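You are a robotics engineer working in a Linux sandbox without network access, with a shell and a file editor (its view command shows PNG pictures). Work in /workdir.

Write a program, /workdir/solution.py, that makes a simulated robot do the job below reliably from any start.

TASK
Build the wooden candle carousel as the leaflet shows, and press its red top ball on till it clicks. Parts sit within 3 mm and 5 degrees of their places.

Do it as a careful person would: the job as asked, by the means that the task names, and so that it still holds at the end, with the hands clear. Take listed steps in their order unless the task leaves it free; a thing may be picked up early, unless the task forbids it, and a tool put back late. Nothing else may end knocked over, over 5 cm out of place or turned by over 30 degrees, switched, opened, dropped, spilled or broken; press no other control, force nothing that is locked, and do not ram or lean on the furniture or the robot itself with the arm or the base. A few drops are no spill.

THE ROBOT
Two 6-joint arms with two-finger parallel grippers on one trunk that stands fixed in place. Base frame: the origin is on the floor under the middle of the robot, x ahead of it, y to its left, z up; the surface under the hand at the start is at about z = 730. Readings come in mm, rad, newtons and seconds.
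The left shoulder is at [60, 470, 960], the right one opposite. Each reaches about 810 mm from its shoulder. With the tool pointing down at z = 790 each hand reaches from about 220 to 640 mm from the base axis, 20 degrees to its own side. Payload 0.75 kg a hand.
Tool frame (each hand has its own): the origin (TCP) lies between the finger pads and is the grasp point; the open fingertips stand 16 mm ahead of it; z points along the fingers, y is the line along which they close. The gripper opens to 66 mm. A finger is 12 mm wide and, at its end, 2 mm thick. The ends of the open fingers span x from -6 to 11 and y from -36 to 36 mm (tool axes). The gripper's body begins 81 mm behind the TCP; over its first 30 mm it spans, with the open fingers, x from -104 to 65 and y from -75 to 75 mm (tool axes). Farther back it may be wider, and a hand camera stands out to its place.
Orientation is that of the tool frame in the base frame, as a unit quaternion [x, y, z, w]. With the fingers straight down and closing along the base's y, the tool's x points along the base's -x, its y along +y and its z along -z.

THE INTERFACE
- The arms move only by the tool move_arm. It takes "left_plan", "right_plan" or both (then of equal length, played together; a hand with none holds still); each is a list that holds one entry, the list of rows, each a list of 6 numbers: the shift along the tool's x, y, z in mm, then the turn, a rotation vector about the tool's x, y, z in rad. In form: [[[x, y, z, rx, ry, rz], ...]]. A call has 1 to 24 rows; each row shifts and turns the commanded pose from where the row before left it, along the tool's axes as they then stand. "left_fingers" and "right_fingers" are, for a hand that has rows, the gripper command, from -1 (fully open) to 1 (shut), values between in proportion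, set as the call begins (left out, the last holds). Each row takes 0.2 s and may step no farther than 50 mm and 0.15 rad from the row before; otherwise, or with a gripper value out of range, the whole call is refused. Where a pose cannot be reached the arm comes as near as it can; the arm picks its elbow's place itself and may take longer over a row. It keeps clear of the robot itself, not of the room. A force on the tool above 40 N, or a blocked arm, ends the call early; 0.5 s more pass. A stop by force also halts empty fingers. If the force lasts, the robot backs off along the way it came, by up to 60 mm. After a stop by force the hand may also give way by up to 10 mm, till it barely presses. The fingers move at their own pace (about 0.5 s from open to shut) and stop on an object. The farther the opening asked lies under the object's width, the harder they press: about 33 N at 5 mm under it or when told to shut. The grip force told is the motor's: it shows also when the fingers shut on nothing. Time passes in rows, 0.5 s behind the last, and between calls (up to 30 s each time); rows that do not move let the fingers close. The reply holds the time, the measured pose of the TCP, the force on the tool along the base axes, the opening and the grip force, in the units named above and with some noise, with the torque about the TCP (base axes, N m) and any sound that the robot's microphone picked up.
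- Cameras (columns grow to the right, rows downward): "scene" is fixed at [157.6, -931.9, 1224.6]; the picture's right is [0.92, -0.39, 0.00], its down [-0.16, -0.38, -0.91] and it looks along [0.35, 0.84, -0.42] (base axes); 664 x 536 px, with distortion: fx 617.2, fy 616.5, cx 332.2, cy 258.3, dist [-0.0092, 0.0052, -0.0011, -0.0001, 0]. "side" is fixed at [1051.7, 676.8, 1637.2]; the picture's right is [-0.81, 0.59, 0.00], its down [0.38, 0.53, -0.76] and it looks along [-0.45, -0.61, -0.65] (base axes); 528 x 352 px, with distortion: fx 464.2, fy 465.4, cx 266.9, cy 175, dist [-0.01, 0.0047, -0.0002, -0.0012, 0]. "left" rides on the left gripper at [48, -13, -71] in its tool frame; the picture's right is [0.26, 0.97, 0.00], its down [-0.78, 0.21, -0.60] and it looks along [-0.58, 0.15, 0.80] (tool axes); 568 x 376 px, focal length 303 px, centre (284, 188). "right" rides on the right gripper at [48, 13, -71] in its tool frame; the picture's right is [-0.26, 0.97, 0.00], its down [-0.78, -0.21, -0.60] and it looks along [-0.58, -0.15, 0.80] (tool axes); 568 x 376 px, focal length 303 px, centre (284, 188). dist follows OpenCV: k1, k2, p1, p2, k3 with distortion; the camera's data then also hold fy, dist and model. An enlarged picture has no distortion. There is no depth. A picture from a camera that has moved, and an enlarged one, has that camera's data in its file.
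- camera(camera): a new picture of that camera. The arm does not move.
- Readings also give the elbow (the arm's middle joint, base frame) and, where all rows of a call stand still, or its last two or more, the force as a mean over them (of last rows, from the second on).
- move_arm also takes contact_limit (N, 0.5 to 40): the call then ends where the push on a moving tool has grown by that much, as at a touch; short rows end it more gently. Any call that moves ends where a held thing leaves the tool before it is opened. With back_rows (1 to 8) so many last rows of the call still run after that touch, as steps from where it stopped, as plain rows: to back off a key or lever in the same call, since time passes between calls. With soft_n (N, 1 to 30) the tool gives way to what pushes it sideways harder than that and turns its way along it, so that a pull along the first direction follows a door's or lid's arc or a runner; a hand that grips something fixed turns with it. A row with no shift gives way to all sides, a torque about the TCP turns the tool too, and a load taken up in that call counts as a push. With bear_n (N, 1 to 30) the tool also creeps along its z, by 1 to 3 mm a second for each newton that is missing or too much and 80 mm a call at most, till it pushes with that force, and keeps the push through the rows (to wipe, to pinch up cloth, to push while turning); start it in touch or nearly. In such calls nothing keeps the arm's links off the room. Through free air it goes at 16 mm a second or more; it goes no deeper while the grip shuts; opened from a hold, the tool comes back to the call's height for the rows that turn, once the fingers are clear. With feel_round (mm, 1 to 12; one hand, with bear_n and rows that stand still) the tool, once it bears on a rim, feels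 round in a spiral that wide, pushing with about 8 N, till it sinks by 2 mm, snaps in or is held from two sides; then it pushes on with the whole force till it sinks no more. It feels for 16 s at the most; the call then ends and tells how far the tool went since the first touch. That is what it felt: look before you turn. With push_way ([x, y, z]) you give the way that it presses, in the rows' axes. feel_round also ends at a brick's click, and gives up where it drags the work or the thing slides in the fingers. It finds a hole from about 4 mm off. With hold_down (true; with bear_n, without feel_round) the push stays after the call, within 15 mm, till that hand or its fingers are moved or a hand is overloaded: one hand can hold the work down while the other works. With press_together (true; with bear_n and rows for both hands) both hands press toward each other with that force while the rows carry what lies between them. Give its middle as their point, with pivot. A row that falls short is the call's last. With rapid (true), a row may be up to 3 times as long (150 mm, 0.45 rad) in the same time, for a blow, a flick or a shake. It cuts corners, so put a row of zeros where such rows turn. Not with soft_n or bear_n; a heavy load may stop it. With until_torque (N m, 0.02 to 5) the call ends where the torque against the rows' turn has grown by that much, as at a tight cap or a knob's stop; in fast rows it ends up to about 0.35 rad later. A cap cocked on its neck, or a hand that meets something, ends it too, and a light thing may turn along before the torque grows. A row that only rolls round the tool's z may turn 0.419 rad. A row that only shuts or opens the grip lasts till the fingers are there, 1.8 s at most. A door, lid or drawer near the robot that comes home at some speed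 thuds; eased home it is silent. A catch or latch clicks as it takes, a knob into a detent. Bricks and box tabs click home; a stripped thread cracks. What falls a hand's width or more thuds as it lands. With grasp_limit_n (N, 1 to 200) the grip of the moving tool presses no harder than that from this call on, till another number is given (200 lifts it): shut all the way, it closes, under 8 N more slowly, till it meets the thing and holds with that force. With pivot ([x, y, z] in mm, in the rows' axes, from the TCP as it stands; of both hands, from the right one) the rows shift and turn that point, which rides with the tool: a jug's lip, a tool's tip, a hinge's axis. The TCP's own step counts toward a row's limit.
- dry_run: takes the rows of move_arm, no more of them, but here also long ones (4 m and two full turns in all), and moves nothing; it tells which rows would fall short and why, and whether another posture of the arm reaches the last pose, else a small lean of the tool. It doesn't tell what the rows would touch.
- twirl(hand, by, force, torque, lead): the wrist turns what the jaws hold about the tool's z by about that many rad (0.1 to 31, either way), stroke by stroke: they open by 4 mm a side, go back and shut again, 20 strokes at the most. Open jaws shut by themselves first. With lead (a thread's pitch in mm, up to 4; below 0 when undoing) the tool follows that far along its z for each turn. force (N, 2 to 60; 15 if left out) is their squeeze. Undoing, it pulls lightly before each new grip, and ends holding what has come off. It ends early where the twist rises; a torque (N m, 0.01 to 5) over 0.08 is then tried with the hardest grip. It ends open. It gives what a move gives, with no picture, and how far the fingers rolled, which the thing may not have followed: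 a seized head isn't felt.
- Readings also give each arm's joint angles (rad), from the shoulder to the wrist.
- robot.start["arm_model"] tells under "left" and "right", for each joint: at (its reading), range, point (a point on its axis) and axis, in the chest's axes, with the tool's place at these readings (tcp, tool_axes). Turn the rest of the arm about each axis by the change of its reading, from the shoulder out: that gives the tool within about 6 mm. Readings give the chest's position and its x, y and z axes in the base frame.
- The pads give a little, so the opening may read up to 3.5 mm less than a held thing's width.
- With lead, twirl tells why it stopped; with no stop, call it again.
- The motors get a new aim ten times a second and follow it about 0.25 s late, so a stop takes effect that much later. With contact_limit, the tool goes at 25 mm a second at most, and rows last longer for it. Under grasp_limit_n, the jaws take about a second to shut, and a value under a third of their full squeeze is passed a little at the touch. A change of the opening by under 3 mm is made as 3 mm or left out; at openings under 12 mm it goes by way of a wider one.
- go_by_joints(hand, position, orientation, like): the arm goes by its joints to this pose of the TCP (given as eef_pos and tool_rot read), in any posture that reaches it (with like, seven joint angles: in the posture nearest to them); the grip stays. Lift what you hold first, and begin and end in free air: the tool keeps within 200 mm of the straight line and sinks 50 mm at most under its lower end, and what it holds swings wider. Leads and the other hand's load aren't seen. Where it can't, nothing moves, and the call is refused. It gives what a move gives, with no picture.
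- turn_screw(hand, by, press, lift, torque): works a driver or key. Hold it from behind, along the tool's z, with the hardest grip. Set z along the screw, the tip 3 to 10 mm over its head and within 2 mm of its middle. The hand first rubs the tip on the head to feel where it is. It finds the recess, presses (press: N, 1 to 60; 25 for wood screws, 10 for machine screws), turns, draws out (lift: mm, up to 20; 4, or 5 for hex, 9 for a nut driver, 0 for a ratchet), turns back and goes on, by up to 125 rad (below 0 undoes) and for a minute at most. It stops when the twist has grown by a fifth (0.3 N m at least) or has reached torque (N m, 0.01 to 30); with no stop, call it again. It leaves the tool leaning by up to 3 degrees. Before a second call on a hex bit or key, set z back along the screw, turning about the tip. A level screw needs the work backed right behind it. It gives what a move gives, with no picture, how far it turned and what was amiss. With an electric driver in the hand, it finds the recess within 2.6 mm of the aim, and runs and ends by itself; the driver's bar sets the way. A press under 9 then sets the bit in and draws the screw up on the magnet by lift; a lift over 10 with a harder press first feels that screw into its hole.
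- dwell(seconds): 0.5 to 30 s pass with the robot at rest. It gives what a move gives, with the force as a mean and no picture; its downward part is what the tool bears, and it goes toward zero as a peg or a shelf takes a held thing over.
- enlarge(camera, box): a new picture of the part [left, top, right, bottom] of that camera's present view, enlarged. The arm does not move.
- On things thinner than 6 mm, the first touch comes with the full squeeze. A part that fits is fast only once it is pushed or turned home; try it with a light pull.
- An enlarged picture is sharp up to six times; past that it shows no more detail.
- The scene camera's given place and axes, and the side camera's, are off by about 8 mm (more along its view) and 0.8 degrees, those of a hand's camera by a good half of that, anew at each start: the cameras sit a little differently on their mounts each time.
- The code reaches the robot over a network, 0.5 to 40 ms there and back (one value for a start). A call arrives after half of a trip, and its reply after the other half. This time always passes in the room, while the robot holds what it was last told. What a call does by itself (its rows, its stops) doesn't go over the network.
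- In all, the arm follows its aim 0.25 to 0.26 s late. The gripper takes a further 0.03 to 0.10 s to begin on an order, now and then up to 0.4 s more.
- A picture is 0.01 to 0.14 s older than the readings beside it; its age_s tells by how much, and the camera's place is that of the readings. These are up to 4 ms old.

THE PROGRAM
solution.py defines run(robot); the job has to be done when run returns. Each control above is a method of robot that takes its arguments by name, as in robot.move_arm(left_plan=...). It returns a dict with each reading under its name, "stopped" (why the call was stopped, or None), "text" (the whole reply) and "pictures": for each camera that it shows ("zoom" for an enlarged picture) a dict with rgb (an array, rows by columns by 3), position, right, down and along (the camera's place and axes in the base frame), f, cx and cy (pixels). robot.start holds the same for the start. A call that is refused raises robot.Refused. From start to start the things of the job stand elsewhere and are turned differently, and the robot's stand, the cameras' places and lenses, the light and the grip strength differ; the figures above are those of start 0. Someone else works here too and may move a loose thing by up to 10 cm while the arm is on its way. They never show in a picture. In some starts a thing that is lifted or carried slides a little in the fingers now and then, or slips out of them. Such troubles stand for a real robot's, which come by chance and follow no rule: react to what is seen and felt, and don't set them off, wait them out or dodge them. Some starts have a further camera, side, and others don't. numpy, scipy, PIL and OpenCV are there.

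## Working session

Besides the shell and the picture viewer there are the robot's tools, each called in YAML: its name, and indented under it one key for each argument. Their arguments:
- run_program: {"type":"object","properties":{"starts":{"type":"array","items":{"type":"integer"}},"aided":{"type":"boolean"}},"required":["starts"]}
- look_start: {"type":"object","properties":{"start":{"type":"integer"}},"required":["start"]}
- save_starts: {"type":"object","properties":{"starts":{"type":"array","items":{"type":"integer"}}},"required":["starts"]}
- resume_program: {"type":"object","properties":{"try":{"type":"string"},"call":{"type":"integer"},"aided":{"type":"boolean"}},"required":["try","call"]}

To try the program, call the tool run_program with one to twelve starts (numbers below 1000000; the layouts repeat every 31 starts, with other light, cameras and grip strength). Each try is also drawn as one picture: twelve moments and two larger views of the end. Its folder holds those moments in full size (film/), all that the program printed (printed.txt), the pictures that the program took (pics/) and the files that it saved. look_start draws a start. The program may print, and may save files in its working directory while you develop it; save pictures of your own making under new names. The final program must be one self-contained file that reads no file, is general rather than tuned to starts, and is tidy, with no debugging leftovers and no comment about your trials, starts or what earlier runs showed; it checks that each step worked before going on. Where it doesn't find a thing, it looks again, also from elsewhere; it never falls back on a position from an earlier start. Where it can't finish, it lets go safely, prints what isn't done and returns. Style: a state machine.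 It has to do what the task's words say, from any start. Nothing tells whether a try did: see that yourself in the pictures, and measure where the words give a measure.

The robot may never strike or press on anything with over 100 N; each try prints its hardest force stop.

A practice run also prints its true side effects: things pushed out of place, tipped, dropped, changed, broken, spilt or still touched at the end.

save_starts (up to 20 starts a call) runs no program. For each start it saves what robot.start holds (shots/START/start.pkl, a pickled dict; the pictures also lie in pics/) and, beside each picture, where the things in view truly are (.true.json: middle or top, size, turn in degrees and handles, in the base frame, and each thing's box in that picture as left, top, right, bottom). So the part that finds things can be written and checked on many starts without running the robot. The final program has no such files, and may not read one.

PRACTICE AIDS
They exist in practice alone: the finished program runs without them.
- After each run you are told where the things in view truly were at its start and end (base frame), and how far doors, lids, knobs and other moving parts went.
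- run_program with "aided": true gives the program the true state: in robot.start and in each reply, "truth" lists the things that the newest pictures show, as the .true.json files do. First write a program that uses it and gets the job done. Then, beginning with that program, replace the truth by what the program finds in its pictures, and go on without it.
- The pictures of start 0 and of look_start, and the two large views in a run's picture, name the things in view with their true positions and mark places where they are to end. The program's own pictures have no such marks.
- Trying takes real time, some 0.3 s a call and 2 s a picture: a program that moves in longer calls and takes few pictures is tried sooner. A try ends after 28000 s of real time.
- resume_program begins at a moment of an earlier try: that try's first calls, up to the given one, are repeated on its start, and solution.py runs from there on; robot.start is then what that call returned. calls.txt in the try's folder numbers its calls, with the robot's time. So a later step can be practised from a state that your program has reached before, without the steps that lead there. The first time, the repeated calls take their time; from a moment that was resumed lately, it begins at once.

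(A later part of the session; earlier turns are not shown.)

```bash
cd /workdir && cat dev/d_vision.py dev/z_dev.py
```

```text
# ---------------------------------------------------------------- vision

GONE, FOUND, SURE = 0.35, 0.5, 0.68      # shares of a thing's edges that the pictures bear out
RING = np.array([polar(1.02, a) for a in np.arange(14) * np.pi / 7])


class Body:
    """Something with a pose in the room: a part, a piece of furniture or a camera."""

    def __init__(self, name, shape, T):
        self.name, self.shape, self.T = name, shape, np.array(T)
        self.spread = None                             # covariance of the pose after the latest fit
        self.place = None                              # where a part is built in

    @property
    def p(self):
        return self.T[:3, 3]

    @property
    def up(self):
        return self.T[:3, 2]

    @property
    def middle(self):
        return self.p if self.shape is None else apply(self.T, self.shape.middle)


class Prior:
    """How far a body, and what rides on it, may lie from where it is now: spreads in mm and rad, about a point."""

    def __init__(self, body, shift, tilt, about=None, axes=np.eye(3), riders=()):
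        self.body, self.T, self.group = body, body.T.copy(), [body, *riders]
        self.about = np.array(body.middle if about is None else about)
        self.root = np.kron(np.eye(2), axes) * np.r_[shift * np.ones(3), tilt * np.ones(3)]

    def put(self, T):
        change = T @ inv(self.body.T)
        for body in self.group:
            body.T = tidy(change @ body.T)


def rises(v, low, high):
    return np.clip((v - low) / (high - low), 0, 1)


def suits(rgb, paint):
    """How well each colour suits a paint, from 0 to 1."""
    r, g, b = np.moveaxis(rgb, -1, 0) + 2.0
    top, gr, bg = np.maximum(np.maximum(r, g), b), g / r, b / g
    if paint == WOOD:
        return rises(top, 45, 75) * rises(gr, 0.55, 0.66) * rises(gr, 1.1, 1.02) * np.maximum(rises(bg, 0.95, 0.87), rises(g, 225, 245))
    if paint == PALE:
        return rises(r, 150, 190) * rises(b / r, 0.47, 0.55) * rises(b / r, 0.8, 0.72)
    if paint == BRASS:
        return rises(top, 25, 45) * rises(bg, 0.9, 0.75) * rises(gr, 0.35, 0.5)
    if paint == WHITE:
        return rises(top, 70, 110) * rises(b / r, 0.6, 0.72)
    if paint == BLACK:
        return rises(top, 105, 70) * rises(b / r, 0.5, 0.65) * rises(gr, 1.4, 1.25)
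    if paint == GREEN:
        return rises(gr, 1.1, 1.35) * rises(bg, 0.95, 0.82)
    if paint == RED:
        glare = rises(gr, 0.74, 0.66) * rises(bg, 0.88, 0.95)
        return np.maximum(rises(gr, 0.58, 0.47) * rises(bg, 0.62, 0.78), glare) * rises(r, 35, 55)
    return np.ones_like(top)


class View:
    """One picture, the camera (a Body: x right, y down, z ahead) that took it, and the spheres in its way."""

    def __init__(self, picture, camera, spheres=np.zeros((0, 4))):
        self.camera, self.f = camera, picture["f"]
        self.centre = np.array([picture["cx"], picture["cy"]]) - 0.5
        self.rgb = cv2.GaussianBlur(np.asarray(picture["rgb"], np.float32), (0, 0), 0.9)
        self.size = np.array(self.rgb.shape[1::-1])
        self._edge_distance, self._paint = None, {}
        self.screen = np.full(self.rgb.shape[:2], np.inf, np.float32)
        rays = spheres[:, :3] - camera.p
        far = np.linalg.norm(rays, axis=1)
        opening = np.arcsin(np.minimum((spheres[:, 3] + 1.2) / far, 1))
        for k in np.argsort(-far):
            if opening[k] < 1 and angle_between(rays[k], camera.up) + opening[k] < 1.5:
                rim = camera.p + apply(pose(R=swing(Z, rays[k])), RING * np.tan(opening[k]) + Z) * far[k]
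                cv2.fillConvexPoly(self.screen, self.project(rim)[0].round().astype(np.int32), float(rays[k] @ camera.up))

    def project(self, points):
        local = (points - self.camera.p) @ self.camera.T[:3, :3]
        depth = np.maximum(local[..., 2], 1.0)
        return self.centre + self.f * local[..., :2] / depth[..., None], depth

    def rays(self, uv):
        uv = (np.asarray(uv, float) - self.centre) / self.f
        return np.concatenate([uv, np.ones(uv.shape[:-1] + (1,))], -1) @ self.camera.T[:3, :3].T

    def on_level(self, uv, z):
        rays = self.rays(uv)
        return self.camera.p + rays * ((z - self.camera.p[2]) / rays[..., 2:])

    def covers(self, body):
        """Whether some of the body may lie in the picture."""
        uv, depth = self.project(body.middle)
        radius = body.shape.radius
        return depth < 2 * radius or np.all(abs(uv - self.size / 2) < self.size / 2 + 1.5 * self.f * radius / depth)

    def cell(self, uv, depth):
        """Row and column of each pixel, and whether a point at that depth can be seen there."""
        col, row = np.moveaxis(np.clip(uv + 0.5, 0, self.size - 1).astype(int), -1, 0)
        return row, col, np.all((uv > 2) & (uv < self.size - 3), -1) & (self.screen[row, col] > depth)

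    def paint(self, paint):
        if paint not in self._paint:
            self._paint[paint] = suits(self.rgb, paint)
        return self._paint[paint]

    def edge_distance(self):
        """For 8 directions, each pixel's distance from the nearest edge that faces that way."""
        if self._edge_distance is None:
            image = cv2.GaussianBlur(self.rgb, (0, 0), 1.0)
            gx, gy = cv2.Sobel(image, cv2.CV_32F, 1, 0), cv2.Sobel(image, cv2.CV_32F, 0, 1)
            best = np.argmax(gx * gx + gy * gy, 2)[..., None]
            gx, gy = np.take_along_axis(gx, best, 2)[..., 0], np.take_along_axis(gy, best, 2)[..., 0]
            edges = cv2.Canny(gx.astype(np.int16), gy.astype(np.int16), 11, 22, L2gradient=True) > 0
            way = np.arctan2(gy, gx)
            self._edge_distance = np.array([
                cv2.distanceTransform((~(edges & (abs(wrap(way - k * np.pi / 8, np.pi)) < 0.33))).astype(np.uint8), cv2.DIST_L2, 3)
                for k in range(8)])
        return self._edge_distance


class Contour:
    """The edges of a body that a view should show, sampled about evenly."""

    def __init__(self, view, body, others=(), count=300):
        self.view, self.body = view, body
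        eye = apply(inv(body.T), view.camera.p)
        local, tangent, length, paint, faint = body.shape.showing(eye)
        points = apply(body.T, local)
        uv, depth = view.project(points)
        run = (view.project(points + 0.01 * tangent @ body.T[:3, :3].T)[0] - uv) * 100
        length = length * np.linalg.norm(run, axis=1)
        keep = np.flatnonzero(view.cell(uv, depth)[2] & (depth > 20))
        spacing = max(4.0, length[keep].sum() / count / 1.5)
        keep = keep[np.diff(np.r_[0, np.floor(np.cumsum(length[keep]) / spacing)]) > 0]
        keep = keep[~body.shape.hides(eye, local[keep], -0.12)]
        for other in others:
            if other is not body and len(keep):
                back = inv(other.T)
                keep = keep[~other.shape.hides(apply(back, view.camera.p), apply(back, points[keep]), 0.6)]
        self.local, self.depth, self.paint, self.faint = local[keep], depth[keep], paint[keep], faint[keep]
        self.normal = unit(run[keep]) @ [[0, 1], [-1, 0]]
        if GREEN in self.paint:                        # a tier hardly shows against the tier behind it
            beyond = view.camera.p + view.rays(uv[keep] + self.normal * view.f / self.depth[:, None]) * (self.depth[:, None] + 60)
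            self.faint |= body.shape.hides(eye, apply(inv(body.T), beyond))
        self.span = np.maximum(length[keep], spacing)

    def __len__(self):
        return len(self.local)

    def scan(self, reach):
        """Looks along each normal for edges: the few best offsets from the present place, and their merits."""
        view = self.view
        self.origin = view.project(apply(self.body.T, self.local))[0]
        offsets = np.arange(-reach - 4, reach + 5)
        line = self.origin[:, None] + offsets[:, None] * self.normal[:, None]
        side = (self.normal @ [[0, 1], [-1, 0]])[:, None]
        strips = [cv2.remap(view.rgb, (line + k * side).astype(np.float32), None, cv2.INTER_LINEAR,
                            borderMode=cv2.BORDER_REPLICATE) for k in (-1.5, 0, 1.5)]
        strip = sum(strips) / 3
        across = np.linalg.norm(strip[:, 2:] - strip[:, :-2], axis=2) / 2
        lengthwise = np.linalg.norm(strips[2] - strips[0], axis=2)[:, 1:-1] / 3
        before, here, after = across[:, 2:-4], across[:, 3:-3], across[:, 4:-2]
        row, col, seen = view.cell(line, self.depth[:, None])
        fits = np.empty(row.shape)
        for paint in np.unique(self.paint):
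            fits[self.paint == paint] = suits(strip[self.paint == paint], paint)
        fits = np.maximum(fits[:, :-8], fits[:, 2:-6])
        merit = ((here > before) & (here >= after) & (here > 1.2)) * here / (here + 4.0)
        merit *= np.clip(1.6 - 2 * lengthwise[:, 3:-3] / (here + 0.5), 0, 1) * (0.1 + 0.9 * fits) * seen[:, 4:-4]
        offset = offsets[4:-4] + 0.5 * (before - after) / np.minimum(before - 2 * here + after, -1e-6)
        best = np.argsort(-merit, 1)[:, :4]
        self.merit = np.take_along_axis(merit, best, 1)
        self.offset = np.where(self.merit > 0, np.take_along_axis(offset, best, 1), 0)

    def match(self, spread):
        """For each sample its world point, the miss (px) of the likeliest edge, and that match's weight."""
        points = apply(self.body.T, self.local)
        moved = np.einsum("ij,ij->i", self.view.project(points)[0] - self.origin, self.normal)
        miss = self.offset - moved[:, None]
        weight = self.merit / (1 + (miss / spread) ** 2) ** 2
        pick = np.arange(len(self)), np.argmax(self.merit / (1 + (miss / spread) ** 2), 1)
        return points, miss[pick], weight[pick]

    def slopes(self, points, about):
        """How each sample moves along its normal as the body is nudged about a point."""
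        R, view = self.view.camera.T[:3, :3], self.view
        local = (points - view.camera.p) @ R
        lean = -np.einsum("ij,ij->i", self.normal, local[:, :2]) / local[:, 2]
        g = (np.c_[self.normal, lean] * (view.f / local[:, 2:])) @ R.T
        return np.c_[g, np.cross(points - about, g)]

    def agreement(self, within=1.6):
        """Length (px) of the clear edges that are found where they should be, and of all of them."""
        self.scan(4)
        found = ((abs(self.offset) < within) & (self.merit > 0.25)).any(1)
        span = self.span * np.where(self.faint, 0.3, 1)
        return np.array([span[found].sum(), span.sum()])

    def rate(self, poses, spread):
        """How well the picture suits the body at each of many poses near its present one, from 0 to 1."""
        view = self.view
        uv = view.project(apply(poses, self.local))[0]
        way = np.round(np.arctan2(self.normal[:, 1], self.normal[:, 0]) * 8 / np.pi).astype(int) % 8
        row, col, seen = view.cell(uv, self.depth)
        near = 1 / (1 + (view.edge_distance()[way, row, col] / spread) ** 2)
        row, col, _ = view.cell(uv - 3 * self.normal, 0)
        for paint in np.unique(self.paint):
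            own = self.paint == paint
            near[:, own] *= 0.2 + 0.8 * view.paint(paint)[row[:, own], col[:, own]]
        score = np.where(seen, near, 0.2)
        weight = np.where(self.faint, 0.4, 1)
        return score @ weight / weight.sum()


def contours(views, bodies, others, count=300):
    found = [Contour(view, body, others, count) for view in views for body in bodies if view.covers(body)]
    return [c for c in found if len(c) >= 6]


def refine(views, bodies, priors, others=(), reaches=(10, 5, 3)):
    """Moves the bodies and cameras that have priors until the edges of `bodies` match the pictures."""
    slot = {body: slice(6 * k, 6 * k + 6) for k, prior in enumerate(priors) for body in prior.group}
    info = np.eye(6 * len(priors))
    for reach in reaches:
        seen = contours(views, bodies, others)
        for contour in seen:
            contour.scan(reach)
        for spread in np.geomspace(reach * 0.7, max(reach * 0.25, 0.7), 4):
            info, pull = np.zeros_like(info), np.zeros(len(info))
            for prior in priors:
                k, stiff = slot[prior.body], np.linalg.inv(prior.root @ prior.root.T)
                info[k, k] += stiff
                pull[k] -= stiff @ step_between(prior.T, prior.body.T, prior.about)
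            pivots = {body: apply(p.body.T @ inv(p.T), p.about) for p in priors for body in p.group}
            for contour in seen:
                points, miss, weight = contour.match(spread)
                weight = weight * np.where(contour.faint, 0.4, 1) / (4.0 * (1 + spread / 2))
                J = np.zeros((len(miss), len(info)))
                for body, sign in ((contour.body, 1), (contour.view.camera, -1)):
                    if body in slot:
                        J[:, slot[body]] += sign * contour.slopes(points, pivots[body])
                info += J.T @ (J * weight[:, None])
                pull += J.T @ (weight * miss)
            step = np.linalg.solve(info, pull)
            for prior in priors:
                prior.put(nudged(prior.body.T, step[slot[prior.body]], pivots[prior.body]))
    spreads = np.linalg.inv(info)
    for prior in priors:
        prior.body.spread = spreads[slot[prior.body], slot[prior.body]]


def agreement(views, bodies, others=()):
    """The share of the bodies' edges that the pictures bear out, and their length in px."""
    found, length = sum((c.agreement() for c in contours(views, bodies, others)), np.zeros(2))
    return found / max(length, 1.0), length


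def hunt(views, bodies, prior, others=(), draws=1200):
    """Moves one body or camera to the best place within its prior, by drawing ever closer guesses."""
    rng = np.random.default_rng(0)
    prior.put(prior.T)
    seen = contours(views, bodies, others, 110)
    if not seen:
        return 0.0
    sway = max(np.sqrt(np.mean(np.sum((c.slopes(apply(c.body.T, c.local), prior.about) @ prior.root) ** 2, 1))) for c in seen)
    steps, width = rng.normal(size=(draws, 6)), 1.0
    while True:
        change = nudged(np.eye(4), steps @ prior.root.T, prior.about)
        if prior.body.shape is None:
            change = inv(change)
        spread = max(sway * width / 5, 2.0)
        score = sum(len(c) * c.rate(change @ c.body.T, spread) for c in seen) / sum(map(len, seen))
        order = np.argsort(0.003 * np.sum(steps ** 2, 1) - score)
        if sway * width < 5:
            prior.put(nudged(prior.T, prior.root @ steps[order[0]], prior.about))
            return score[order[0]]
        width *= 0.45
        kept = steps[order[:16]]
        steps = np.vstack([kept, np.repeat(kept, draws // 40, 0) + width * rng.normal(size=(16 * (draws // 40), 6))])


def locate(view, marks, prior, others):
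    """Fits a camera to the things that it should see. It searches, and ever wider, as long as they do not bear the fit out."""
    fits, usual = [], prior.root
    for scale in (0, 1, 4):
        prior.root = usual * max(scale, 1)
        if scale:
            hunt([view], marks, prior, others, 800 * scale)
        refine([view], marks, [prior], others, (8, 4))
        share, length = agreement([view], marks, others)
        surprise = np.sum(np.linalg.solve(usual, step_between(prior.T, prior.body.T, prior.about)) ** 2)
        fits.append(((share - GONE) * length - 25 * np.sqrt(surprise), prior.body.T, usual * max(np.sqrt(surprise) / 3, 1)))
        note("    locate", view.camera.name, scale, share, length, np.sqrt(surprise)) if scale or share < 0.72 else 0  #dev
        if share > 0.72:
            break
    _, prior.body.T, prior.root = max(fits, key=first)


# ---- dev only
import pickle as _pk, os as _os, time as _tm, json as _js, sys as _sys, re as _re
np.set_printoptions(suppress=True, linewidth=220, precision=2)
DEV = dict(calls=0, out=None, t0=_tm.time(), sim=0.0, looks=0, cfg={})


def note(*a):
    if DEV['out']:
        print('[%d %.0fs %.0fr]' % (DEV['calls'], DEV['sim'], _tm.time() - DEV['t0']), *[np.round(np.array(x, float), 2).tolist() if isinstance(x, (float, np.floating, tuple)) else x for x in a], file=DEV['out'], flush=True)


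def trace(e):
    if not isinstance(e, Setback) and DEV['out']:
        import traceback; traceback.print_exc(file=DEV['out']); DEV['out'].flush()


def miss(A, B, about):
    return (step_between(B, A, about) * [1, 1, 1, 1 / DEG, 1 / DEG, 1 / DEG]).round(1).tolist()


def tilt_of(hold):
    T = hold.T
    return int(round(np.arctan2(np.hypot(T[0, 2], T[1, 2]), -T[2, 2]) / DEG)) * (1 if T[2, 0] > 0 else -1)


def said(arm, reply):
    if DEV['cfg'].get('raw') and reply['stopped']: note('stopped', reply['stopped'])
    extra = [l for l in reply['text'].split('\n') if l and not _re.match(r'(time_s|left_|right_|chest|truth|\w+ joints allow)', l)]
    if extra: note('said', arm.hand, extra)
    if DEV['cfg'].get('forces'): note('force', reply[arm.hand + '_wrist_force'], reply[arm.hand + '_width'])


def logged(arm, path, driven, free):
    if DEV['out']:
        with open('moves.txt', 'a') as f:
            print(HANDS.index(arm.hand), int(free), int(arm.hold is not None), *path[0], *path[-1], *arm.command, *arm.q, *(arm.way * driven), *(path[-1] - path[-2]), file=f)


def sighting(arm, camera, miss, surprise):
    if DEV['out']:
        with open('sight.txt', 'a') as f:
            print(DEV['calls'], HANDS.index(arm.hand), int(arm.hold is not None), surprise, *arm.q, *arm.way, *(camera.T @ inv(arm.mount))[:3].ravel(), *miss, *np.sqrt(np.diag(camera.spread)), file=f)


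def sketch(look):
    ims = []
    for v in look.views:
        im = np.clip(v.rgb, 0, 255).astype(np.uint8)[..., ::-1].copy()
        for c in contours([v], look.others + [look.part], look.bodies, 300):
            c.scan(4); ok = ((abs(c.offset) < 1.6) & (c.merit > 0.25)).any(1)
            for u, o in zip(c.origin, ok):
                col = ((0, 255, 0) if o else (0, 0, 255)) if c.body is look.part else ((255, 255, 0) if o else (255, 0, 255))
                cv2.circle(im, tuple((u * 16).astype(int)), 16, col, -1, cv2.LINE_AA, 4)
        cv2.putText(im, v.camera.name, (3, 14), 0, 0.5, (0, 255, 255), 1)
        ims.append(cv2.resize(im, (568, 376), interpolation=cv2.INTER_AREA))
    while len(ims) % 3: ims.append(ims[0] * 0)
    return np.vstack([np.hstack(ims[k:k + 3]) for k in range(0, len(ims), 3)])


def looked(look):
    per = ['%s%.2f/%d' % (v.camera.name[:2], *agreement([v], [look.part], look.bodies)) for v in look.views]
    low = sorted((s, int(n), b.name) for b in look.others for s, n in [agreement(look.wide, [b], look.bodies)] if n > 2 * b.shape.radius + 100)[:1]
    note('look', look.part.name, '%.2f' % agreement(look.views, [look.part], look.bodies)[0], ' '.join(per), 'low', *['%.2f/%d %s' % l for l in low], 'sd', np.sqrt(np.diag(look.part.spread))[:3].round(2).tolist())
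    if DEV['out']:
        cv2.imwrite('look%04d.jpg' % DEV['calls'], sketch(look), [cv2.IMWRITE_JPEG_QUALITY, 85])


class _Counting:
    def __init__(self, robot): self._r = robot
    def __getattr__(self, name):
        f = getattr(self._r, name)
        if name in ('start', 'Refused'): return f
        def call(**kw):
            DEV['calls'] += 1
            r = f(**kw)
            DEV['sim'] = r.get('time_s', DEV['sim'])
            return r
        return call


def _ids():
    table = {'place%d' % k: p for k, p in enumerate(PLACES)}
    table.update({'shape' + k: s for k, s in SHAPES.items()})
    table.update({'class' + k: c for k, c in globals().items() if isinstance(c, type) and c.__module__ == Job.__module__})
    return table


def dump_job(job, path):
    back = {id(v): k for k, v in _ids().items()}
    class P(_pk.Pickler):
        def persistent_id(self, o):
            if o is job.room.robot: return 'robot'
            if o is job.room.lenses: return 'lenses'
            return back.get(id(o))
    with open(path, 'wb') as f: P(f, 1).dump(job)


def load_job(path, robot):
    table = _ids(); table['robot'] = robot
    table['lenses'] = _pk.load(open(_os.path.dirname(path) + '/lenses.pkl', 'rb'))
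    class U(_pk.Unpickler):
        def persistent_load(self, k): return table[k]
    return U(open(path, 'rb')).load()


def before_look(room, arms, part, spot):
    if DEV['out'] and DEV.get('job'):
        DEV['job'].look_args = arms, part, spot
        dump_job(DEV['job'], 'lk%04d.pkl' % DEV['calls'])


def checkpoint(job):
    DEV['job'] = job
    note('=====', job.state)
    dump_job(job, 'ck%04d_%s.pkl' % (DEV['calls'], job.state))
    cfg = DEV['cfg']
    built = sum(bool(p.place) for p in job.room.parts)
    DEV['states'] = DEV.get('states', 0) + 1
    if built >= cfg.get('until', 99) or DEV['states'] > cfg.get('states', 9999) or _os.path.exists('/workdir/STOP'):
        raise _Stop()


class _Stop(Exception):
    pass


def run(robot):
    DEV['out'] = open('log.txt', 'w')
    cfg = DEV['cfg'] = _js.load(open('/workdir/cfg.json'))
    robot = _Counting(robot)
    if cfg.get('resume'):
        job = load_job('/workdir/' + cfg['resume'], robot)
        DEV['calls'] = int(_re.search(r'ck(\d+)', cfg['resume']).group(1))
        for a in job.room.arms: a.__dict__.setdefault('trail', np.array([a.q])); a.sounds = job.room.__dict__.setdefault('sounds', [])
        for k, v in dict(setback=None, setbacks=0, turns=0, best=0, spurned=[], handovers=0, inspected=False).items(): job.__dict__.setdefault(k, v)
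        if cfg.get('state'): job.state = cfg['state']
    else:
        job = Job(robot)
    _pk.dump(job.room.lenses, open('lenses.pkl', 'wb'))
    try:
        if cfg.get('script'): exec(open('/workdir/' + cfg['script']).read(), dict(globals(), job=job, room=job.room, robot=robot))
        else: job.run()
    except _Stop: pass
    except Exception:
        import traceback; traceback.print_exc(file=DEV['out']); DEV['out'].flush(); print('crashed')
    for b in job.room.bodies() if job.room.base else []:
        if b.place or b is job.room.base: note('end', b.name, apply(inv(job.room.base.T), b.p).round(1).tolist() if b.place else b.p.round(1).tolist(), 'tilt %.1f' % (angle_between(b.up, Z) / DEG), 'head %.1f' % (heading(inv(job.room.base.T) @ b.T) / DEG))
```

```bash
cd /workdir && cat tmp/v4.py tmp/p3.py devtools.py tmp/ed.py lg sm; ls runs
```

```text
from devtools import *
g=load(*ALL);globals().update({k:v for k,v in g.items() if k[0]!='_' and k not in('load','sheet','draw')})
print({k:len(v.T) for k,v in GRASPS.items()})
for run in ['032_start5','032_start2']:
  for f in sorted(glob.glob(f'runs/{run}/ck*_choose.pkl')):
    job=job_from(g,f);room=job.room
    pl=job.open_places()
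    if not pl or pl[0].kind!='vane' or (run[-1]=='5' and int(f[-15:-11])>1050): continue
    t=time.time();P=Planner(room,'vane',True);cost,h,angle=P.best_pick([p for p in room.parts if p.name=='vane' and not p.place])
    print(f[-22:],len(pl),'%.2f'%cost,h.arm.hand,apply(h.T,h.pad).round(0),round(np.arctan2(h.T[0,2],-h.T[2,2])/DEG),round(angle/DEG),'final %.1f'%P.final[h.arm][h.index],'%.0fs'%(time.time()-t),flush=True)
# vanes only; the displaced vane last
exec(open('tmp/p1.py').read().replace("    for place in PLACES:\n","    for place in PLACES:\n        if place.kind!='vane':\n            p=[p for p in room.parts if p.name==place.kind and not p.place][0]\n            if place.kind!='ball': p.place=place;p.T=room.seat(place)\n            continue\n").replace("txt+='%s%d'%(arm.hand[0].upper(),tilt(hold.T))","txt+='%s%d/%d'%(arm.hand[0].upper(),tilt(hold.T),apply(hold.T,hold.pad)[0])+('s%d'%(np.arcsin(abs(hold.T[2,1]))/DEG) if abs(hold.T[2,1])>.01 else '')+('n' if hold.opened<20 else '')").replace("txt+='>%d'%tilt(h[3].T)","txt+='>%d/%d'%(tilt(h[3].T),apply(h[3].T,h[3].pad)[0])"))
import pickle,glob,sys,time,os
import numpy as np, cv2
np.set_printoptions(suppress=True,linewidth=200,precision=3)
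def load(*names):
    g={'__name__':'sol'}
    for n in names: exec(compile(open('/workdir/dev/'+n+'.py').read(),'/workdir/dev/'+n+'.py','exec'),g)
    return g
def camT(p):
    T=np.eye(4);R=np.c_[p['right'],p['down'],p['along']];U,_,V=np.linalg.svd(R);T[:3,:3]=U@V;T[:3,3]=p['position'];return T
def draw(g,view,bodies,others=None,scale=1,text='',crop=None):
    im=np.clip(view.rgb,0,255).astype(np.uint8)[...,::-1].copy()
    im=cv2.resize(im,None,fx=scale,fy=scale,interpolation=cv2.INTER_CUBIC)
    for c in g['contours']([view],bodies,bodies if others is None else others,600):
        c.scan(4);ok=((abs(c.offset)<1.0)&(c.merit>0.25)).any(1)
        for u,o in zip(c.origin,ok): cv2.circle(im,tuple((((u+0.5)*scale-0.5)*16).astype(int)),16,(255,255,0) if o else (255,0,255),-1,cv2.LINE_AA,4)
    cv2.putText(im,text,(3,14),0,0.5,(0,255,255),1)
    return im
def sheet(ims,out,cols=3):
    h=max(i.shape[0] for i in ims);w=max(i.shape[1] for i in ims);rows=(len(ims)+cols-1)//cols
    M=np.zeros((rows*h,cols*w,3),np.uint8)
    for k,i in enumerate(ims): M[k//cols*h:k//cols*h+i.shape[0],k%cols*w:k%cols*w+i.shape[1]]=i
    cv2.imwrite(out,M)
ALL=sorted(os.path.basename(f)[:-3] for f in glob.glob('/workdir/dev/[a-k]_*.py'))+['z_dev']
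def room_from(g,start,path=None):
    """Room rebuilt from a survey pickle, with its views."""
    path=path or sorted(glob.glob(f'/workdir/runs/*_start{start}/log.pkl'))[-1]
    d=pickle.load(open(path,'rb'))
    class R: pass
    r=R();r.start=pickle.load(open(f'/workdir/shots/{start}/start.pkl','rb'))
    room=g['Room'](r);B=g['Body']
    cams=[B(n,None,T) for n,T in d['cams']];room.fixed=[c for c in cams if c.name not in g['HANDS']]
    bodies=[B(n,g['SHAPES'][n],T) for n,T in d['bodies']]
    room.base=bodies[0];room.furniture={b.name:b for b in bodies[1:4]}
    for a,(e,db,m,q) in zip(room.arms,d['arms']): a.errors,a.doubt,a.mount,a.q=e,db,m,q;a.command=q.copy()
    views=[]
    for c,rgb,f,centre,screen in d['views']:
        v=g['View'](dict(rgb=rgb,f=f,cx=centre[0]+.5,cy=centre[1]+.5),cams[c]);v.rgb=rgb.astype(np.float32);v.screen=screen.astype(np.float32);views.append(v)
    return room,views
def job_from(g,path):
    class R: pass
    return g['load_job']('/workdir/'+path,R())
def saved_views(g,room,run,numbers):
    """Views of saved pictures, with camera priors; hand cameras placed by the room's calibration."""
    import json
    views,priors,cams=[],[],{}
    for n in numbers:
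        d=json.load(open(f'/workdir/runs/{run}/pics/{n:03d}_zoom.json'));d['rgb']=cv2.imread(f'/workdir/runs/{run}/pics/{n:03d}_zoom.png')[...,::-1]
        T=g['picture_pose'](d);name=None
        for k,l in room.lenses.items():
            if k not in g['HANDS'] and np.linalg.norm(T[:3,3]-l['position'])<1: name=k
        if name:
            if name not in cams:
                cams[name]=g['Body'](name,None,[f for f in room.fixed if f.name==name][0].T);priors.append(g['Prior'](cams[name],.4,.002,room.base.p))
        else:
            for a in room.arms:
                if a.hand in cams and np.linalg.norm(cams[a.hand].raw-T[:3,3])<1: name=a.hand
            if name is None:
                a=[a for a in room.arms if a.hand not in cams][0];name=a.hand
                st=pickle.load(open('/workdir/shots/0/start.pkl','rb'))
                m=g['inv'](g['pose'](st[a.hand+'_eef_pos'],g['Rotation'].from_quat(st[a.hand+'_tool_rot']).as_matrix()))@g['picture_pose'](st['pictures'][a.hand])
                a.q=g['inverse'](a.shoulder,T@g['inv'](m));a.touch_up=np.eye(4);p=a.camera();cams[name]=p.body;p.body.raw=T[:3,3];priors.append(p)
        views.append((d,cams[name]))
    sp=np.vstack([a.spheres() for a in room.arms])
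    return [g['View'](d,c,sp) for d,c in views],priors
def look_pics(run,call):
    """Picture numbers of the run of enlarge calls that ends at this call."""
    calls=[int(l.split()[0]) for l in open(f'/workdir/runs/{run}/calls.txt') if 'enlarge' in l]
    pics=sorted(int(os.path.basename(f).split('_')[0]) for f in glob.glob(f'/workdir/runs/{run}/pics/*_zoom.png'))
    m=dict(zip(calls[::-1],pics[::-1]));out=[]
    while call in m: out.insert(0,m[call]);call-=1
    return out
def serve(g,room,run,call,set_q=False):
    """Makes the room's enlarge calls return the saved pictures of the look that ends at this call."""
    import json
    pics=[]
    for n in look_pics(run,call):
        d=json.load(open(f'/workdir/runs/{run}/pics/{n:03d}_zoom.json'));d['rgb']=cv2.imread(f'/workdir/runs/{run}/pics/{n:03d}_zoom.png')[...,::-1]
        pics.append(d)
    names=[];hands=[]
    st=pickle.load(open('/workdir/shots/0/start.pkl','rb'))
    mounts={a.hand:g['inv'](g['pose'](st[a.hand+'_eef_pos'],g['Rotation'].from_quat(st[a.hand+'_tool_rot']).as_matrix()))@g['picture_pose'](st['pictures'][a.hand]) for a in room.arms}
    for d in pics:
        T=g['picture_pose'](d)
        name=[k for k,l in room.lenses.items() if k not in g['HANDS'] and np.linalg.norm(T[:3,3]-l['position'])<1]
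        if not name:
            if set_q:
                if not hands or np.linalg.norm(hands[-1]-T[:3,3])>1:
                    hands.append(T[:3,3]);a=[a for a in room.arms if a.hand==set_q[len(hands)-1]][0]
                    a.q=g['inverse'](a.shoulder,T@g['inv'](mounts[a.hand]));a.touch_up=np.eye(4)
                name=[set_q[len(hands)-1]]
            else: name=[min(room.arms,key=lambda a:np.linalg.norm((g['forward'](a.shoulder,a.q)@mounts[a.hand])[:3,3]-T[:3,3])).hand]
        names.append(name[0])
    def enlarge(camera,box):
        if camera not in names: return {'pictures':{'zoom':dict(pics[0],rgb=pics[0]['rgb']*0)}}
        k=names.index(camera)
        if names.count(camera)>1: names[k]=None
        return {'pictures':{'zoom':pics[k]}}
    room.robot.enlarge=enlarge
def verbose(g):
    class O:
        def write(s,t): sys.stdout.write(t)
        def flush(s): pass
    g['DEV']['out']=O();os.chdir('/workdir/tmp')
def sub(f,a,b):
    f='/workdir/dev/'+f if '/' not in f else f
    s=open(f).read(); assert s.count(a)==1,(f,a,s.count(a)); open(f,'w').write(s.replace(a,b))
def between(f,a,b,new):
    f='/workdir/dev/'+f if '/' not in f else f
    s=open(f).read(); assert s.count(a)==1,(f,a,s.count(a)); i=s.index(a); j=len(s) if b is None else s.index(b,i); open(f,'w').write(s[:i]+new+s[j:])
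#!/bin/bash
# lg run [from_call] [lines]: compact log
awk -v f="${2:-0}" '{c=substr($1,2)+0; if (c>=f || $1 !~ /^\[/) print}' /workdir/runs/$1/log.txt | sed -E 's/^\[([0-9]+) [0-9]+s [0-9]+r\]/\1/; s/, / /g' | cut -c1-${W:-170} | grep -v "${V:- look }" | head -${3:-70}
#!/usr/bin/env python3
# sm run...: one line per built part
import sys,re
for r in sys.argv[1:]:
    print(r);cur=None;t0=0
    for l in open(f'/workdir/runs/{r}/log.txt'):
        m=re.match(r'\[(\d+) (\d+)s (\d+)r\] +(.*)',l)
        if not m: print('   ',l.rstrip()[:200]);continue
        c,s,rt,x=int(m[1]),int(m[2]),int(m[3]),m[4]
        if cur is None: cur=dict(c=c,plan='',seen=0,steps=0,push=[],low=1,ev=[])
        if x.startswith('plan'): p=x.split();cur['plan']+=f'{p[1]} {p[3][0]}{p[4]}({p[2]})'+(f'@{p[5]}' if float(p[5]) else '')+' '
        elif x.startswith('seen'): cur['seen']+=1
        elif x.startswith('step'): cur['steps']+=1
        elif x.startswith('push'): cur['push'].append(x.split()[1])
        elif x.startswith('look'): cur['low']=min(cur['low'],float(x.split()[2]))
        elif x.startswith('===== hand'): cur['ev'].append('HO')
        elif x.startswith(('SETBACK','said','EV','missing [\'')): cur['ev'].append(f'{c}:'+x.replace('np.float64','')[:70])
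        elif x.startswith('built'):
            print(f" {cur['c']}-{c} {rt-t0}r {cur['plan']}seen{cur['seen']} st{cur['steps']} push{','.join(cur['push'])} low{cur['low']} {x[6:].replace(', ',' ')}",*cur['ev']);cur=None;t0=rt
    if cur and (cur['plan'] or cur['ev']): print(f" {cur['c']}-{c} {rt-t0}r {cur['plan']}seen{cur['seen']} st{cur['steps']}",*cur['ev'])
    print(f' total {s}s {rt}r')
002_start0
003_start0
004_start14
004_start19
004_start2
005_start0
006_start0
007_start0
008_start0
008_start14
008_start15
008_start19
009_start0
009_start14
009_start15
009_start19
010_start0
010_start14
010_start15
011_start11
011_start14
012_start11
012_start3
013_start0
013_start12
013_start14
013_start15
013_start17
013_start18
013_start19
013_start2
013_start5
013_start7
013_start8
013_start9
014_start12
014_start3
015_start12
016_start12
017_start12
018_start12
019_start12
019_start3
020_start7
021_start12
021_start3
022_start3
023_start3
024_start0
024_start17
025_start17
025_start3
026_start17
027_start17
028_start17
029_start17
030_start17
031_start17
032_start2
032_start5
033_start31
033_start34
```

```bash
cd /workdir && cat tmp/p1.py; ./sm 032_start2 033_start34 033_start31 | grep -v '^    ' | cut -c1-230; df -h /workdir | tail -1
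```

```text
from devtools import *
t=time.time();g=load(*ALL);globals().update(g)
def tilt(T): return int(round(np.arctan2(np.hypot(T[0,2],T[1,2]),-T[2,2])/DEG))*(1 if T[2,0]>0 else -1)
def off(room,r): return wrap(heading(inv(room.seat(r.place))@r.T),ROTORS[r.name])
def turn_by(room,r,a):
    txt=''
    for _ in range(4):
        if abs(a)<0.02: break
        d,h=best_stroke(room,r,a)
        if h is None: return txt+'!noturn'
        room.spin(r,d);a-=d;txt+='@%s%d'%(h.arm.hand[0].upper(),round(d/DEG))
    return txt
for s in map(int,sys.argv[1].split(',')):
    room,_=room_from(g,s);B=[Body(n,SHAPES[n],T) for n,T in pickle.load(open(f'tmp/layout{s}.pkl','rb'))]
    room.base=B[0];room.furniture={b.name:b for b in B[1:4]};room.parts=B[4:]
    for a in room.arms: a.q=REST.copy()
    out=[];t=time.time();last=None
    for place in PLACES:
        txt='' if place.kind==last else '| '+place.kind[:2]+' ';last=place.kind
        if place.kind in('post','ball'):
            r=room.built('turntable' if place.kind=='post' else 'hub')[0];txt+=turn_by(room,r,-room.askew(r))
        loose=[p for p in room.parts if p.name==place.kind and not p.place]
        pl=Planner(room,place.kind,True);cost,hold,angle=pl.best_pick(loose)
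        if angle and np.isfinite(cost):
            txt+=turn_by(room,room.built(place.host)[0],angle);pl=Planner(room,place.kind);cost,hold,_=pl.best_pick(loose)
        if np.isinf(cost):
            out.append(txt+'FAIL');loose[0].place=pl.places[0];loose[0].T=room.seat(pl.places[0]);continue
        arm=hold.arm;arm.hold=hold;txt+='%s%d'%(arm.hand[0].upper(),tilt(hold.T));pl=Planner(room,place.kind)
        c,pc,turnT=pl.best_seat(arm);h=pl.best_handover([(0,hold)],c)
        if h[1]:
            arm.hold=None;arm=h[3].arm;arm.hold=h[3];txt+='>%d'%tilt(h[3].T);c,pc,turnT=pl.best_seat(arm)
        if np.isinf(c): txt+='!seat'
        arm.hold=None;hold.part.place=pc;hold.part.T=room.seat(pc);out.append(txt+'(%.0f)'%cost)
    print(s,room.base.p[:2].round(),'%.0fs'%(time.time()-t),' '.join(out),flush=True)
032_start2
 0-117 192r turntable r0(0.18) seen4 st8 push low0.94 [-0.3 0.1 0.4 -0.0 0.1 0.1] True
 117-184 117r tree r30(1.14) seen5 st11 push low0.74 [-0.2 -0.1 0.1 -0.0 0.1 0.4] True
 184-246 108r tree r30(1.23) seen5 st9 push low0.77 [-0.3 0.1 0.1 0.1 -0.0 1.0] True
 246-305 106r tree l-60(4.78) seen5 st13 push low0.85 [0.1 0.4 0.0 0.1 0.0 1.3] True
 305-403 187r post r30(0.49) seen7 st22 push low0.81 [-0.7 0.7 0.3 0.2 0.3 -0.1] True 321:EV turned 3.49 [(-1.4837088399990352)]
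 403-457 119r post r-15(0.32) seen4 st10 push low0.89 [0.0 -0.1 0.0 0.1 0.0 -0.4] True
 457-520 133r post r30(0.33) seen5 st7 push low0.84 [-0.0 -0.3 0.2 -0.1 0.0 -0.1] True
 520-608 154r frame r-30(2.75) seen8 st24 push low0.87 [0.1 -0.2 0.2 -0.1 -0.0 -0.1] True
 608-919 1193r candle r38(11.04) candle l-75(5.66) seen23 st62 push3,6,12,22,3 low0.44 [-0.0 0.5 -0.2 -0.2 -0.1 -0.4] True HO 641:SETBACK the candle is not in the left hand as it should be 779:SETBACK the candle does not go in 813
 919-972 173r candle r30(0.54) seen4 st10 push low0.88 [0.4 -0.0 -0.2 0.5 0.1 -0.1] True
 972-1029 121r candle r30(0.52) seen5 st11 push low0.86 [0.5 0.1 -0.1 0.1 0.0 -0.8] True
 1029-1137 222r hub r0(1.8) hub r0(1.43) seen4 st9 push low0.88 [-0.0 -0.0 -0.1 0.2 0.1 -0.0] True 1045:said right ['stopped in row 7 (right hand): the held thing left the to 1045:SETBACK the right arm stopped: stopped in row 7 (r
 1137-1244 271r vane r-45(2.29) vane r-60(2.8) seen4 st9 push low0.83 [0.1 0.4 1.0 0.9 3.9 -0.2] True 1149:SETBACK the right hand missed the vane
 1244-1324 230r vane l-45(4.66)@30.0 vane l-45(1.89) seen5 st14 push low0.87 [0.4 -0.1 1.1 0.9 3.7 -0.1] True 1259:EV turned 30.0 [(-1.3853047518686832), (28.33385437021333)]
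 1324-1402 173r vane l15(10.91) seen4 st14 push low0.8 [-0.2 -0.0 1.1 1.6 3.9 -0.0] True HO
 1402-1475 179r vane l15(11.32) seen4 st10 push low0.8 [-0.1 0.1 1.0 1.1 4.0 -0.1] True HO
 1475-1573 302r vane l-45(13.51)@60.0 vane l15(13.46)@60.0 vane l15(11.17) seen4 st6 push low0.73 [0.2 -0.1 1.2 0.9 3.6 -0.2] True 1490:EV turned 60.0 [(-1.753435138136859), (25.101061418189655)] 1505:EV turned 60.0 [(-1.675055602
 1573-1660 228r vane l15(13.46)@60.0 vane l15(11.25) seen4 st12 push low0.74 [0.2 0.1 0.9 1.0 3.6 -0.4] True 1589:EV turned 60.0 [(-1.2968284593411878), (17.883938820466177)] HO
 1660-1834 391r ball l-60(3.51) seen19 st49 push low0.75 [0.3 -1.3 -0.6 1.4 -1.2 -2.7] True 1675:EV turned -17.16 [(-1.140880521566846), (0.07036687012731938)] 1800:SETBACK the ball does not go in
 1834-1867 88r seen0 st0 1847:said right ['heard: snap']
 total 2352s 4687r
033_start34
 0-183 270r turntable r-30(0.28) seen11 st27 push low0.86 [-0.3 -0.2 0.2 -0.1 0.0 -0.7] True
 183-231 89r tree l30(1.15) seen3 st8 push low0.78 [-0.2 -0.4 0.0 -0.0 -0.1 0.7] True
 231-284 88r tree l45(1.68) seen5 st10 push low0.74 [-0.0 -0.2 0.1 -0.1 0.0 2.8] True
 284-508 390r tree l-105(10.7) seen20 st66 push low0.66 [-0.0 -0.2 0.1 0.0 -0.0 -0.1] True HO 458:SETBACK the tree does not go in
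 508-579 162r post r60(0.73) seen5 st7 push low0.75 [-0.1 0.3 0.2 0.3 0.1 -0.9] True 523:EV turned -13.15 [(0.09656655370845439)]
 579-658 156r post r-15(0.31) seen6 st16 push low0.79 [0.2 -0.2 0.1 -0.0 -0.2 -0.6] True
 658-724 127r post r45(0.53) seen5 st16 push low0.73 [0.3 0.1 0.2 0.4 -0.1 0.2] True
 724-845 183r frame r-30(2.95) seen9 st41 push low0.84 [0.2 0.2 0.2 0.1 -0.2 0.2] True
 845-905 238r candle l-45(0.88) seen4 st14 push low0.88 [0.1 -0.2 -0.2 0.1 -0.1 0.6] True
 905-951 184r candle r38(0.57) seen4 st8 push low0.76 [-0.6 0.1 0.1 0.0 0.3 -0.2] True
 951-1009 166r candle r30(0.53) seen5 st11 push low0.75 [0.1 0.2 -0.2 -0.0 0.2 0.5] True
 1009-1093 179r hub l-30(2.15) seen7 st20 push3 low0.91 [0.0 -0.2 0.3 0.0 -0.0 0.1] True
 1093-1161 192r vane l-15(1.33) seen5 st12 push low0.86 [0.2 -0.3 0.8 0.2 3.8 -0.1] True
 1161-1212 139r vane l-45(1.81) seen4 st8 push low0.7 [0.2 -0.1 1.1 0.4 3.6 -0.1] True
 1212-1276 146r vane l-45(2.12) seen5 st10 push low0.81 [0.5 0.2 0.9 1.4 3.6 -0.0] True
 1276-1358 226r vane l-15(3.64)@-60.0 vane l-15(1.5) seen4 st13 push2 low0.8 [0.2 0.2 0.9 0.6 4.0 -0.1] True 1290:EV turned -60.0 [(0.21322383673184836), (3.1009733264456916)]
 1358-1676 622r vane l-15(3.43)@-60.0 seen0 st0 1372:SETBACK the hub is not turned as it should be 1413:SETBACK list index out of range 1457:SETBACK list index out of range 1499:SETBACK list index out of range 1544:SETBACK list in
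 total 1983s 3557r
033_start31
 0-121 210r turntable r-15(0.19) seen4 st10 push low0.89 [-0.2 -0.2 0.3 -0.0 0.0 0.5] True
 121-178 101r tree r45(1.78) seen5 st7 push low0.79 [-0.1 -0.3 0.0 0.1 -0.1 -0.7] True
 178-226 90r tree r-45(3.45) seen3 st7 push low0.88 [-0.2 -0.3 0.0 -0.0 0.0 -1.5] True
 226-314 172r tree l-60(7.59)@60.0 tree l-60(4.53) seen5 st14 push low0.78 [-0.1 -0.0 -0.0 0.1 -0.1 0.2] True 244:EV turned 60.0 [(-58.98094031683928)]
 314-390 161r post r45(0.6) seen4 st11 push low0.78 [0.3 0.1 0.2 -0.2 0.1 0.2] True 330:EV turned -59.95 [(0.5474237820669264)]
 390-447 116r post r-15(0.33) seen4 st8 push low0.82 [0.3 -0.2 0.1 -0.1 -0.2 -0.8] True
 447-504 121r post r30(0.36) seen4 st7 push low0.79 [-0.4 -0.4 0.2 -0.3 0.1 -0.1] True
 504-600 166r frame r-30(2.55) seen8 st22 push3 low0.86 [0.2 -0.5 0.2 -0.0 -0.0 -0.4] True
 600-673 292r candle r52(13.23) seen4 st13 push low0.87 [-0.7 -0.2 -0.2 -0.1 0.2 0.1] True HO
 673-724 180r candle r38(0.54) seen4 st9 push low0.82 [0.3 0.0 0.1 -0.1 -0.1 -0.3] True
 724-799 183r candle r30(0.55) seen6 st14 push low0.8 [-0.1 -0.4 -0.2 -0.1 0.2 0.1] True
 799-865 121r hub r-15(1.88) seen4 st13 push low0.86 [-0.1 -0.2 0.1 0.0 0.0 -0.1] True
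 865-927 152r vane r-47(7.26) seen4 st12 push low0.71 [0.2 0.3 1.0 1.3 3.8 -0.4] True
 927-1006 200r vane l30(13.06) seen4 st12 push low0.78 [-0.1 0.2 1.0 0.6 3.8 -0.4] True HO
 1006-1081 176r vane l30(16.4) seen5 st9 push low0.72 [0.1 -0.0 1.1 0.8 3.9 -0.4] True HO
 1081-1170 250r vane l30(17.93)@60.0 vane l30(15.89) seen4 st9 push low0.82 [-0.2 -0.1 0.9 1.2 3.6 0.4] True 1096:EV turned 60.0 [(0.6887095534719629), (1.8330190040469867)] HO
 1170-1256 215r vane l30(18.14)@60.0 vane l30(16.09) seen4 st5 push low0.75 [-0.4 0.0 0.9 1.1 3.7 0.7] True 1186:EV turned 60.0 [(0.20293961143312), (-0.777481982807831)] HO
 1256-1466 556r vane l-33(29.55) vane r-39(10.12)@60.0 vane r-39(8.05) vane r15(1.31) seen4 st12 push low0.49 [-0.0 0.4 1.0 0.8 4.0 0.3] True 1280:SETBACK the vane had to be laid down 1336:EV turned 60.0 [(0.036019362751173706), (
 1466-1939 994r ball r30(1.7) ball r30(1.62) ball r30(1.82) ball r-45(1.79) ball r30(1.86) ball r-45(1.96) ball r-45(1.97) seen0 st0 1481:EV turned 6.89 [(1.224691692081065), (-0.06982836939353534)] 1501:SETBACK the ball sticks in
 total 2568s 4456r
/dev/vda        252G  7.0G   75G   9% /
```

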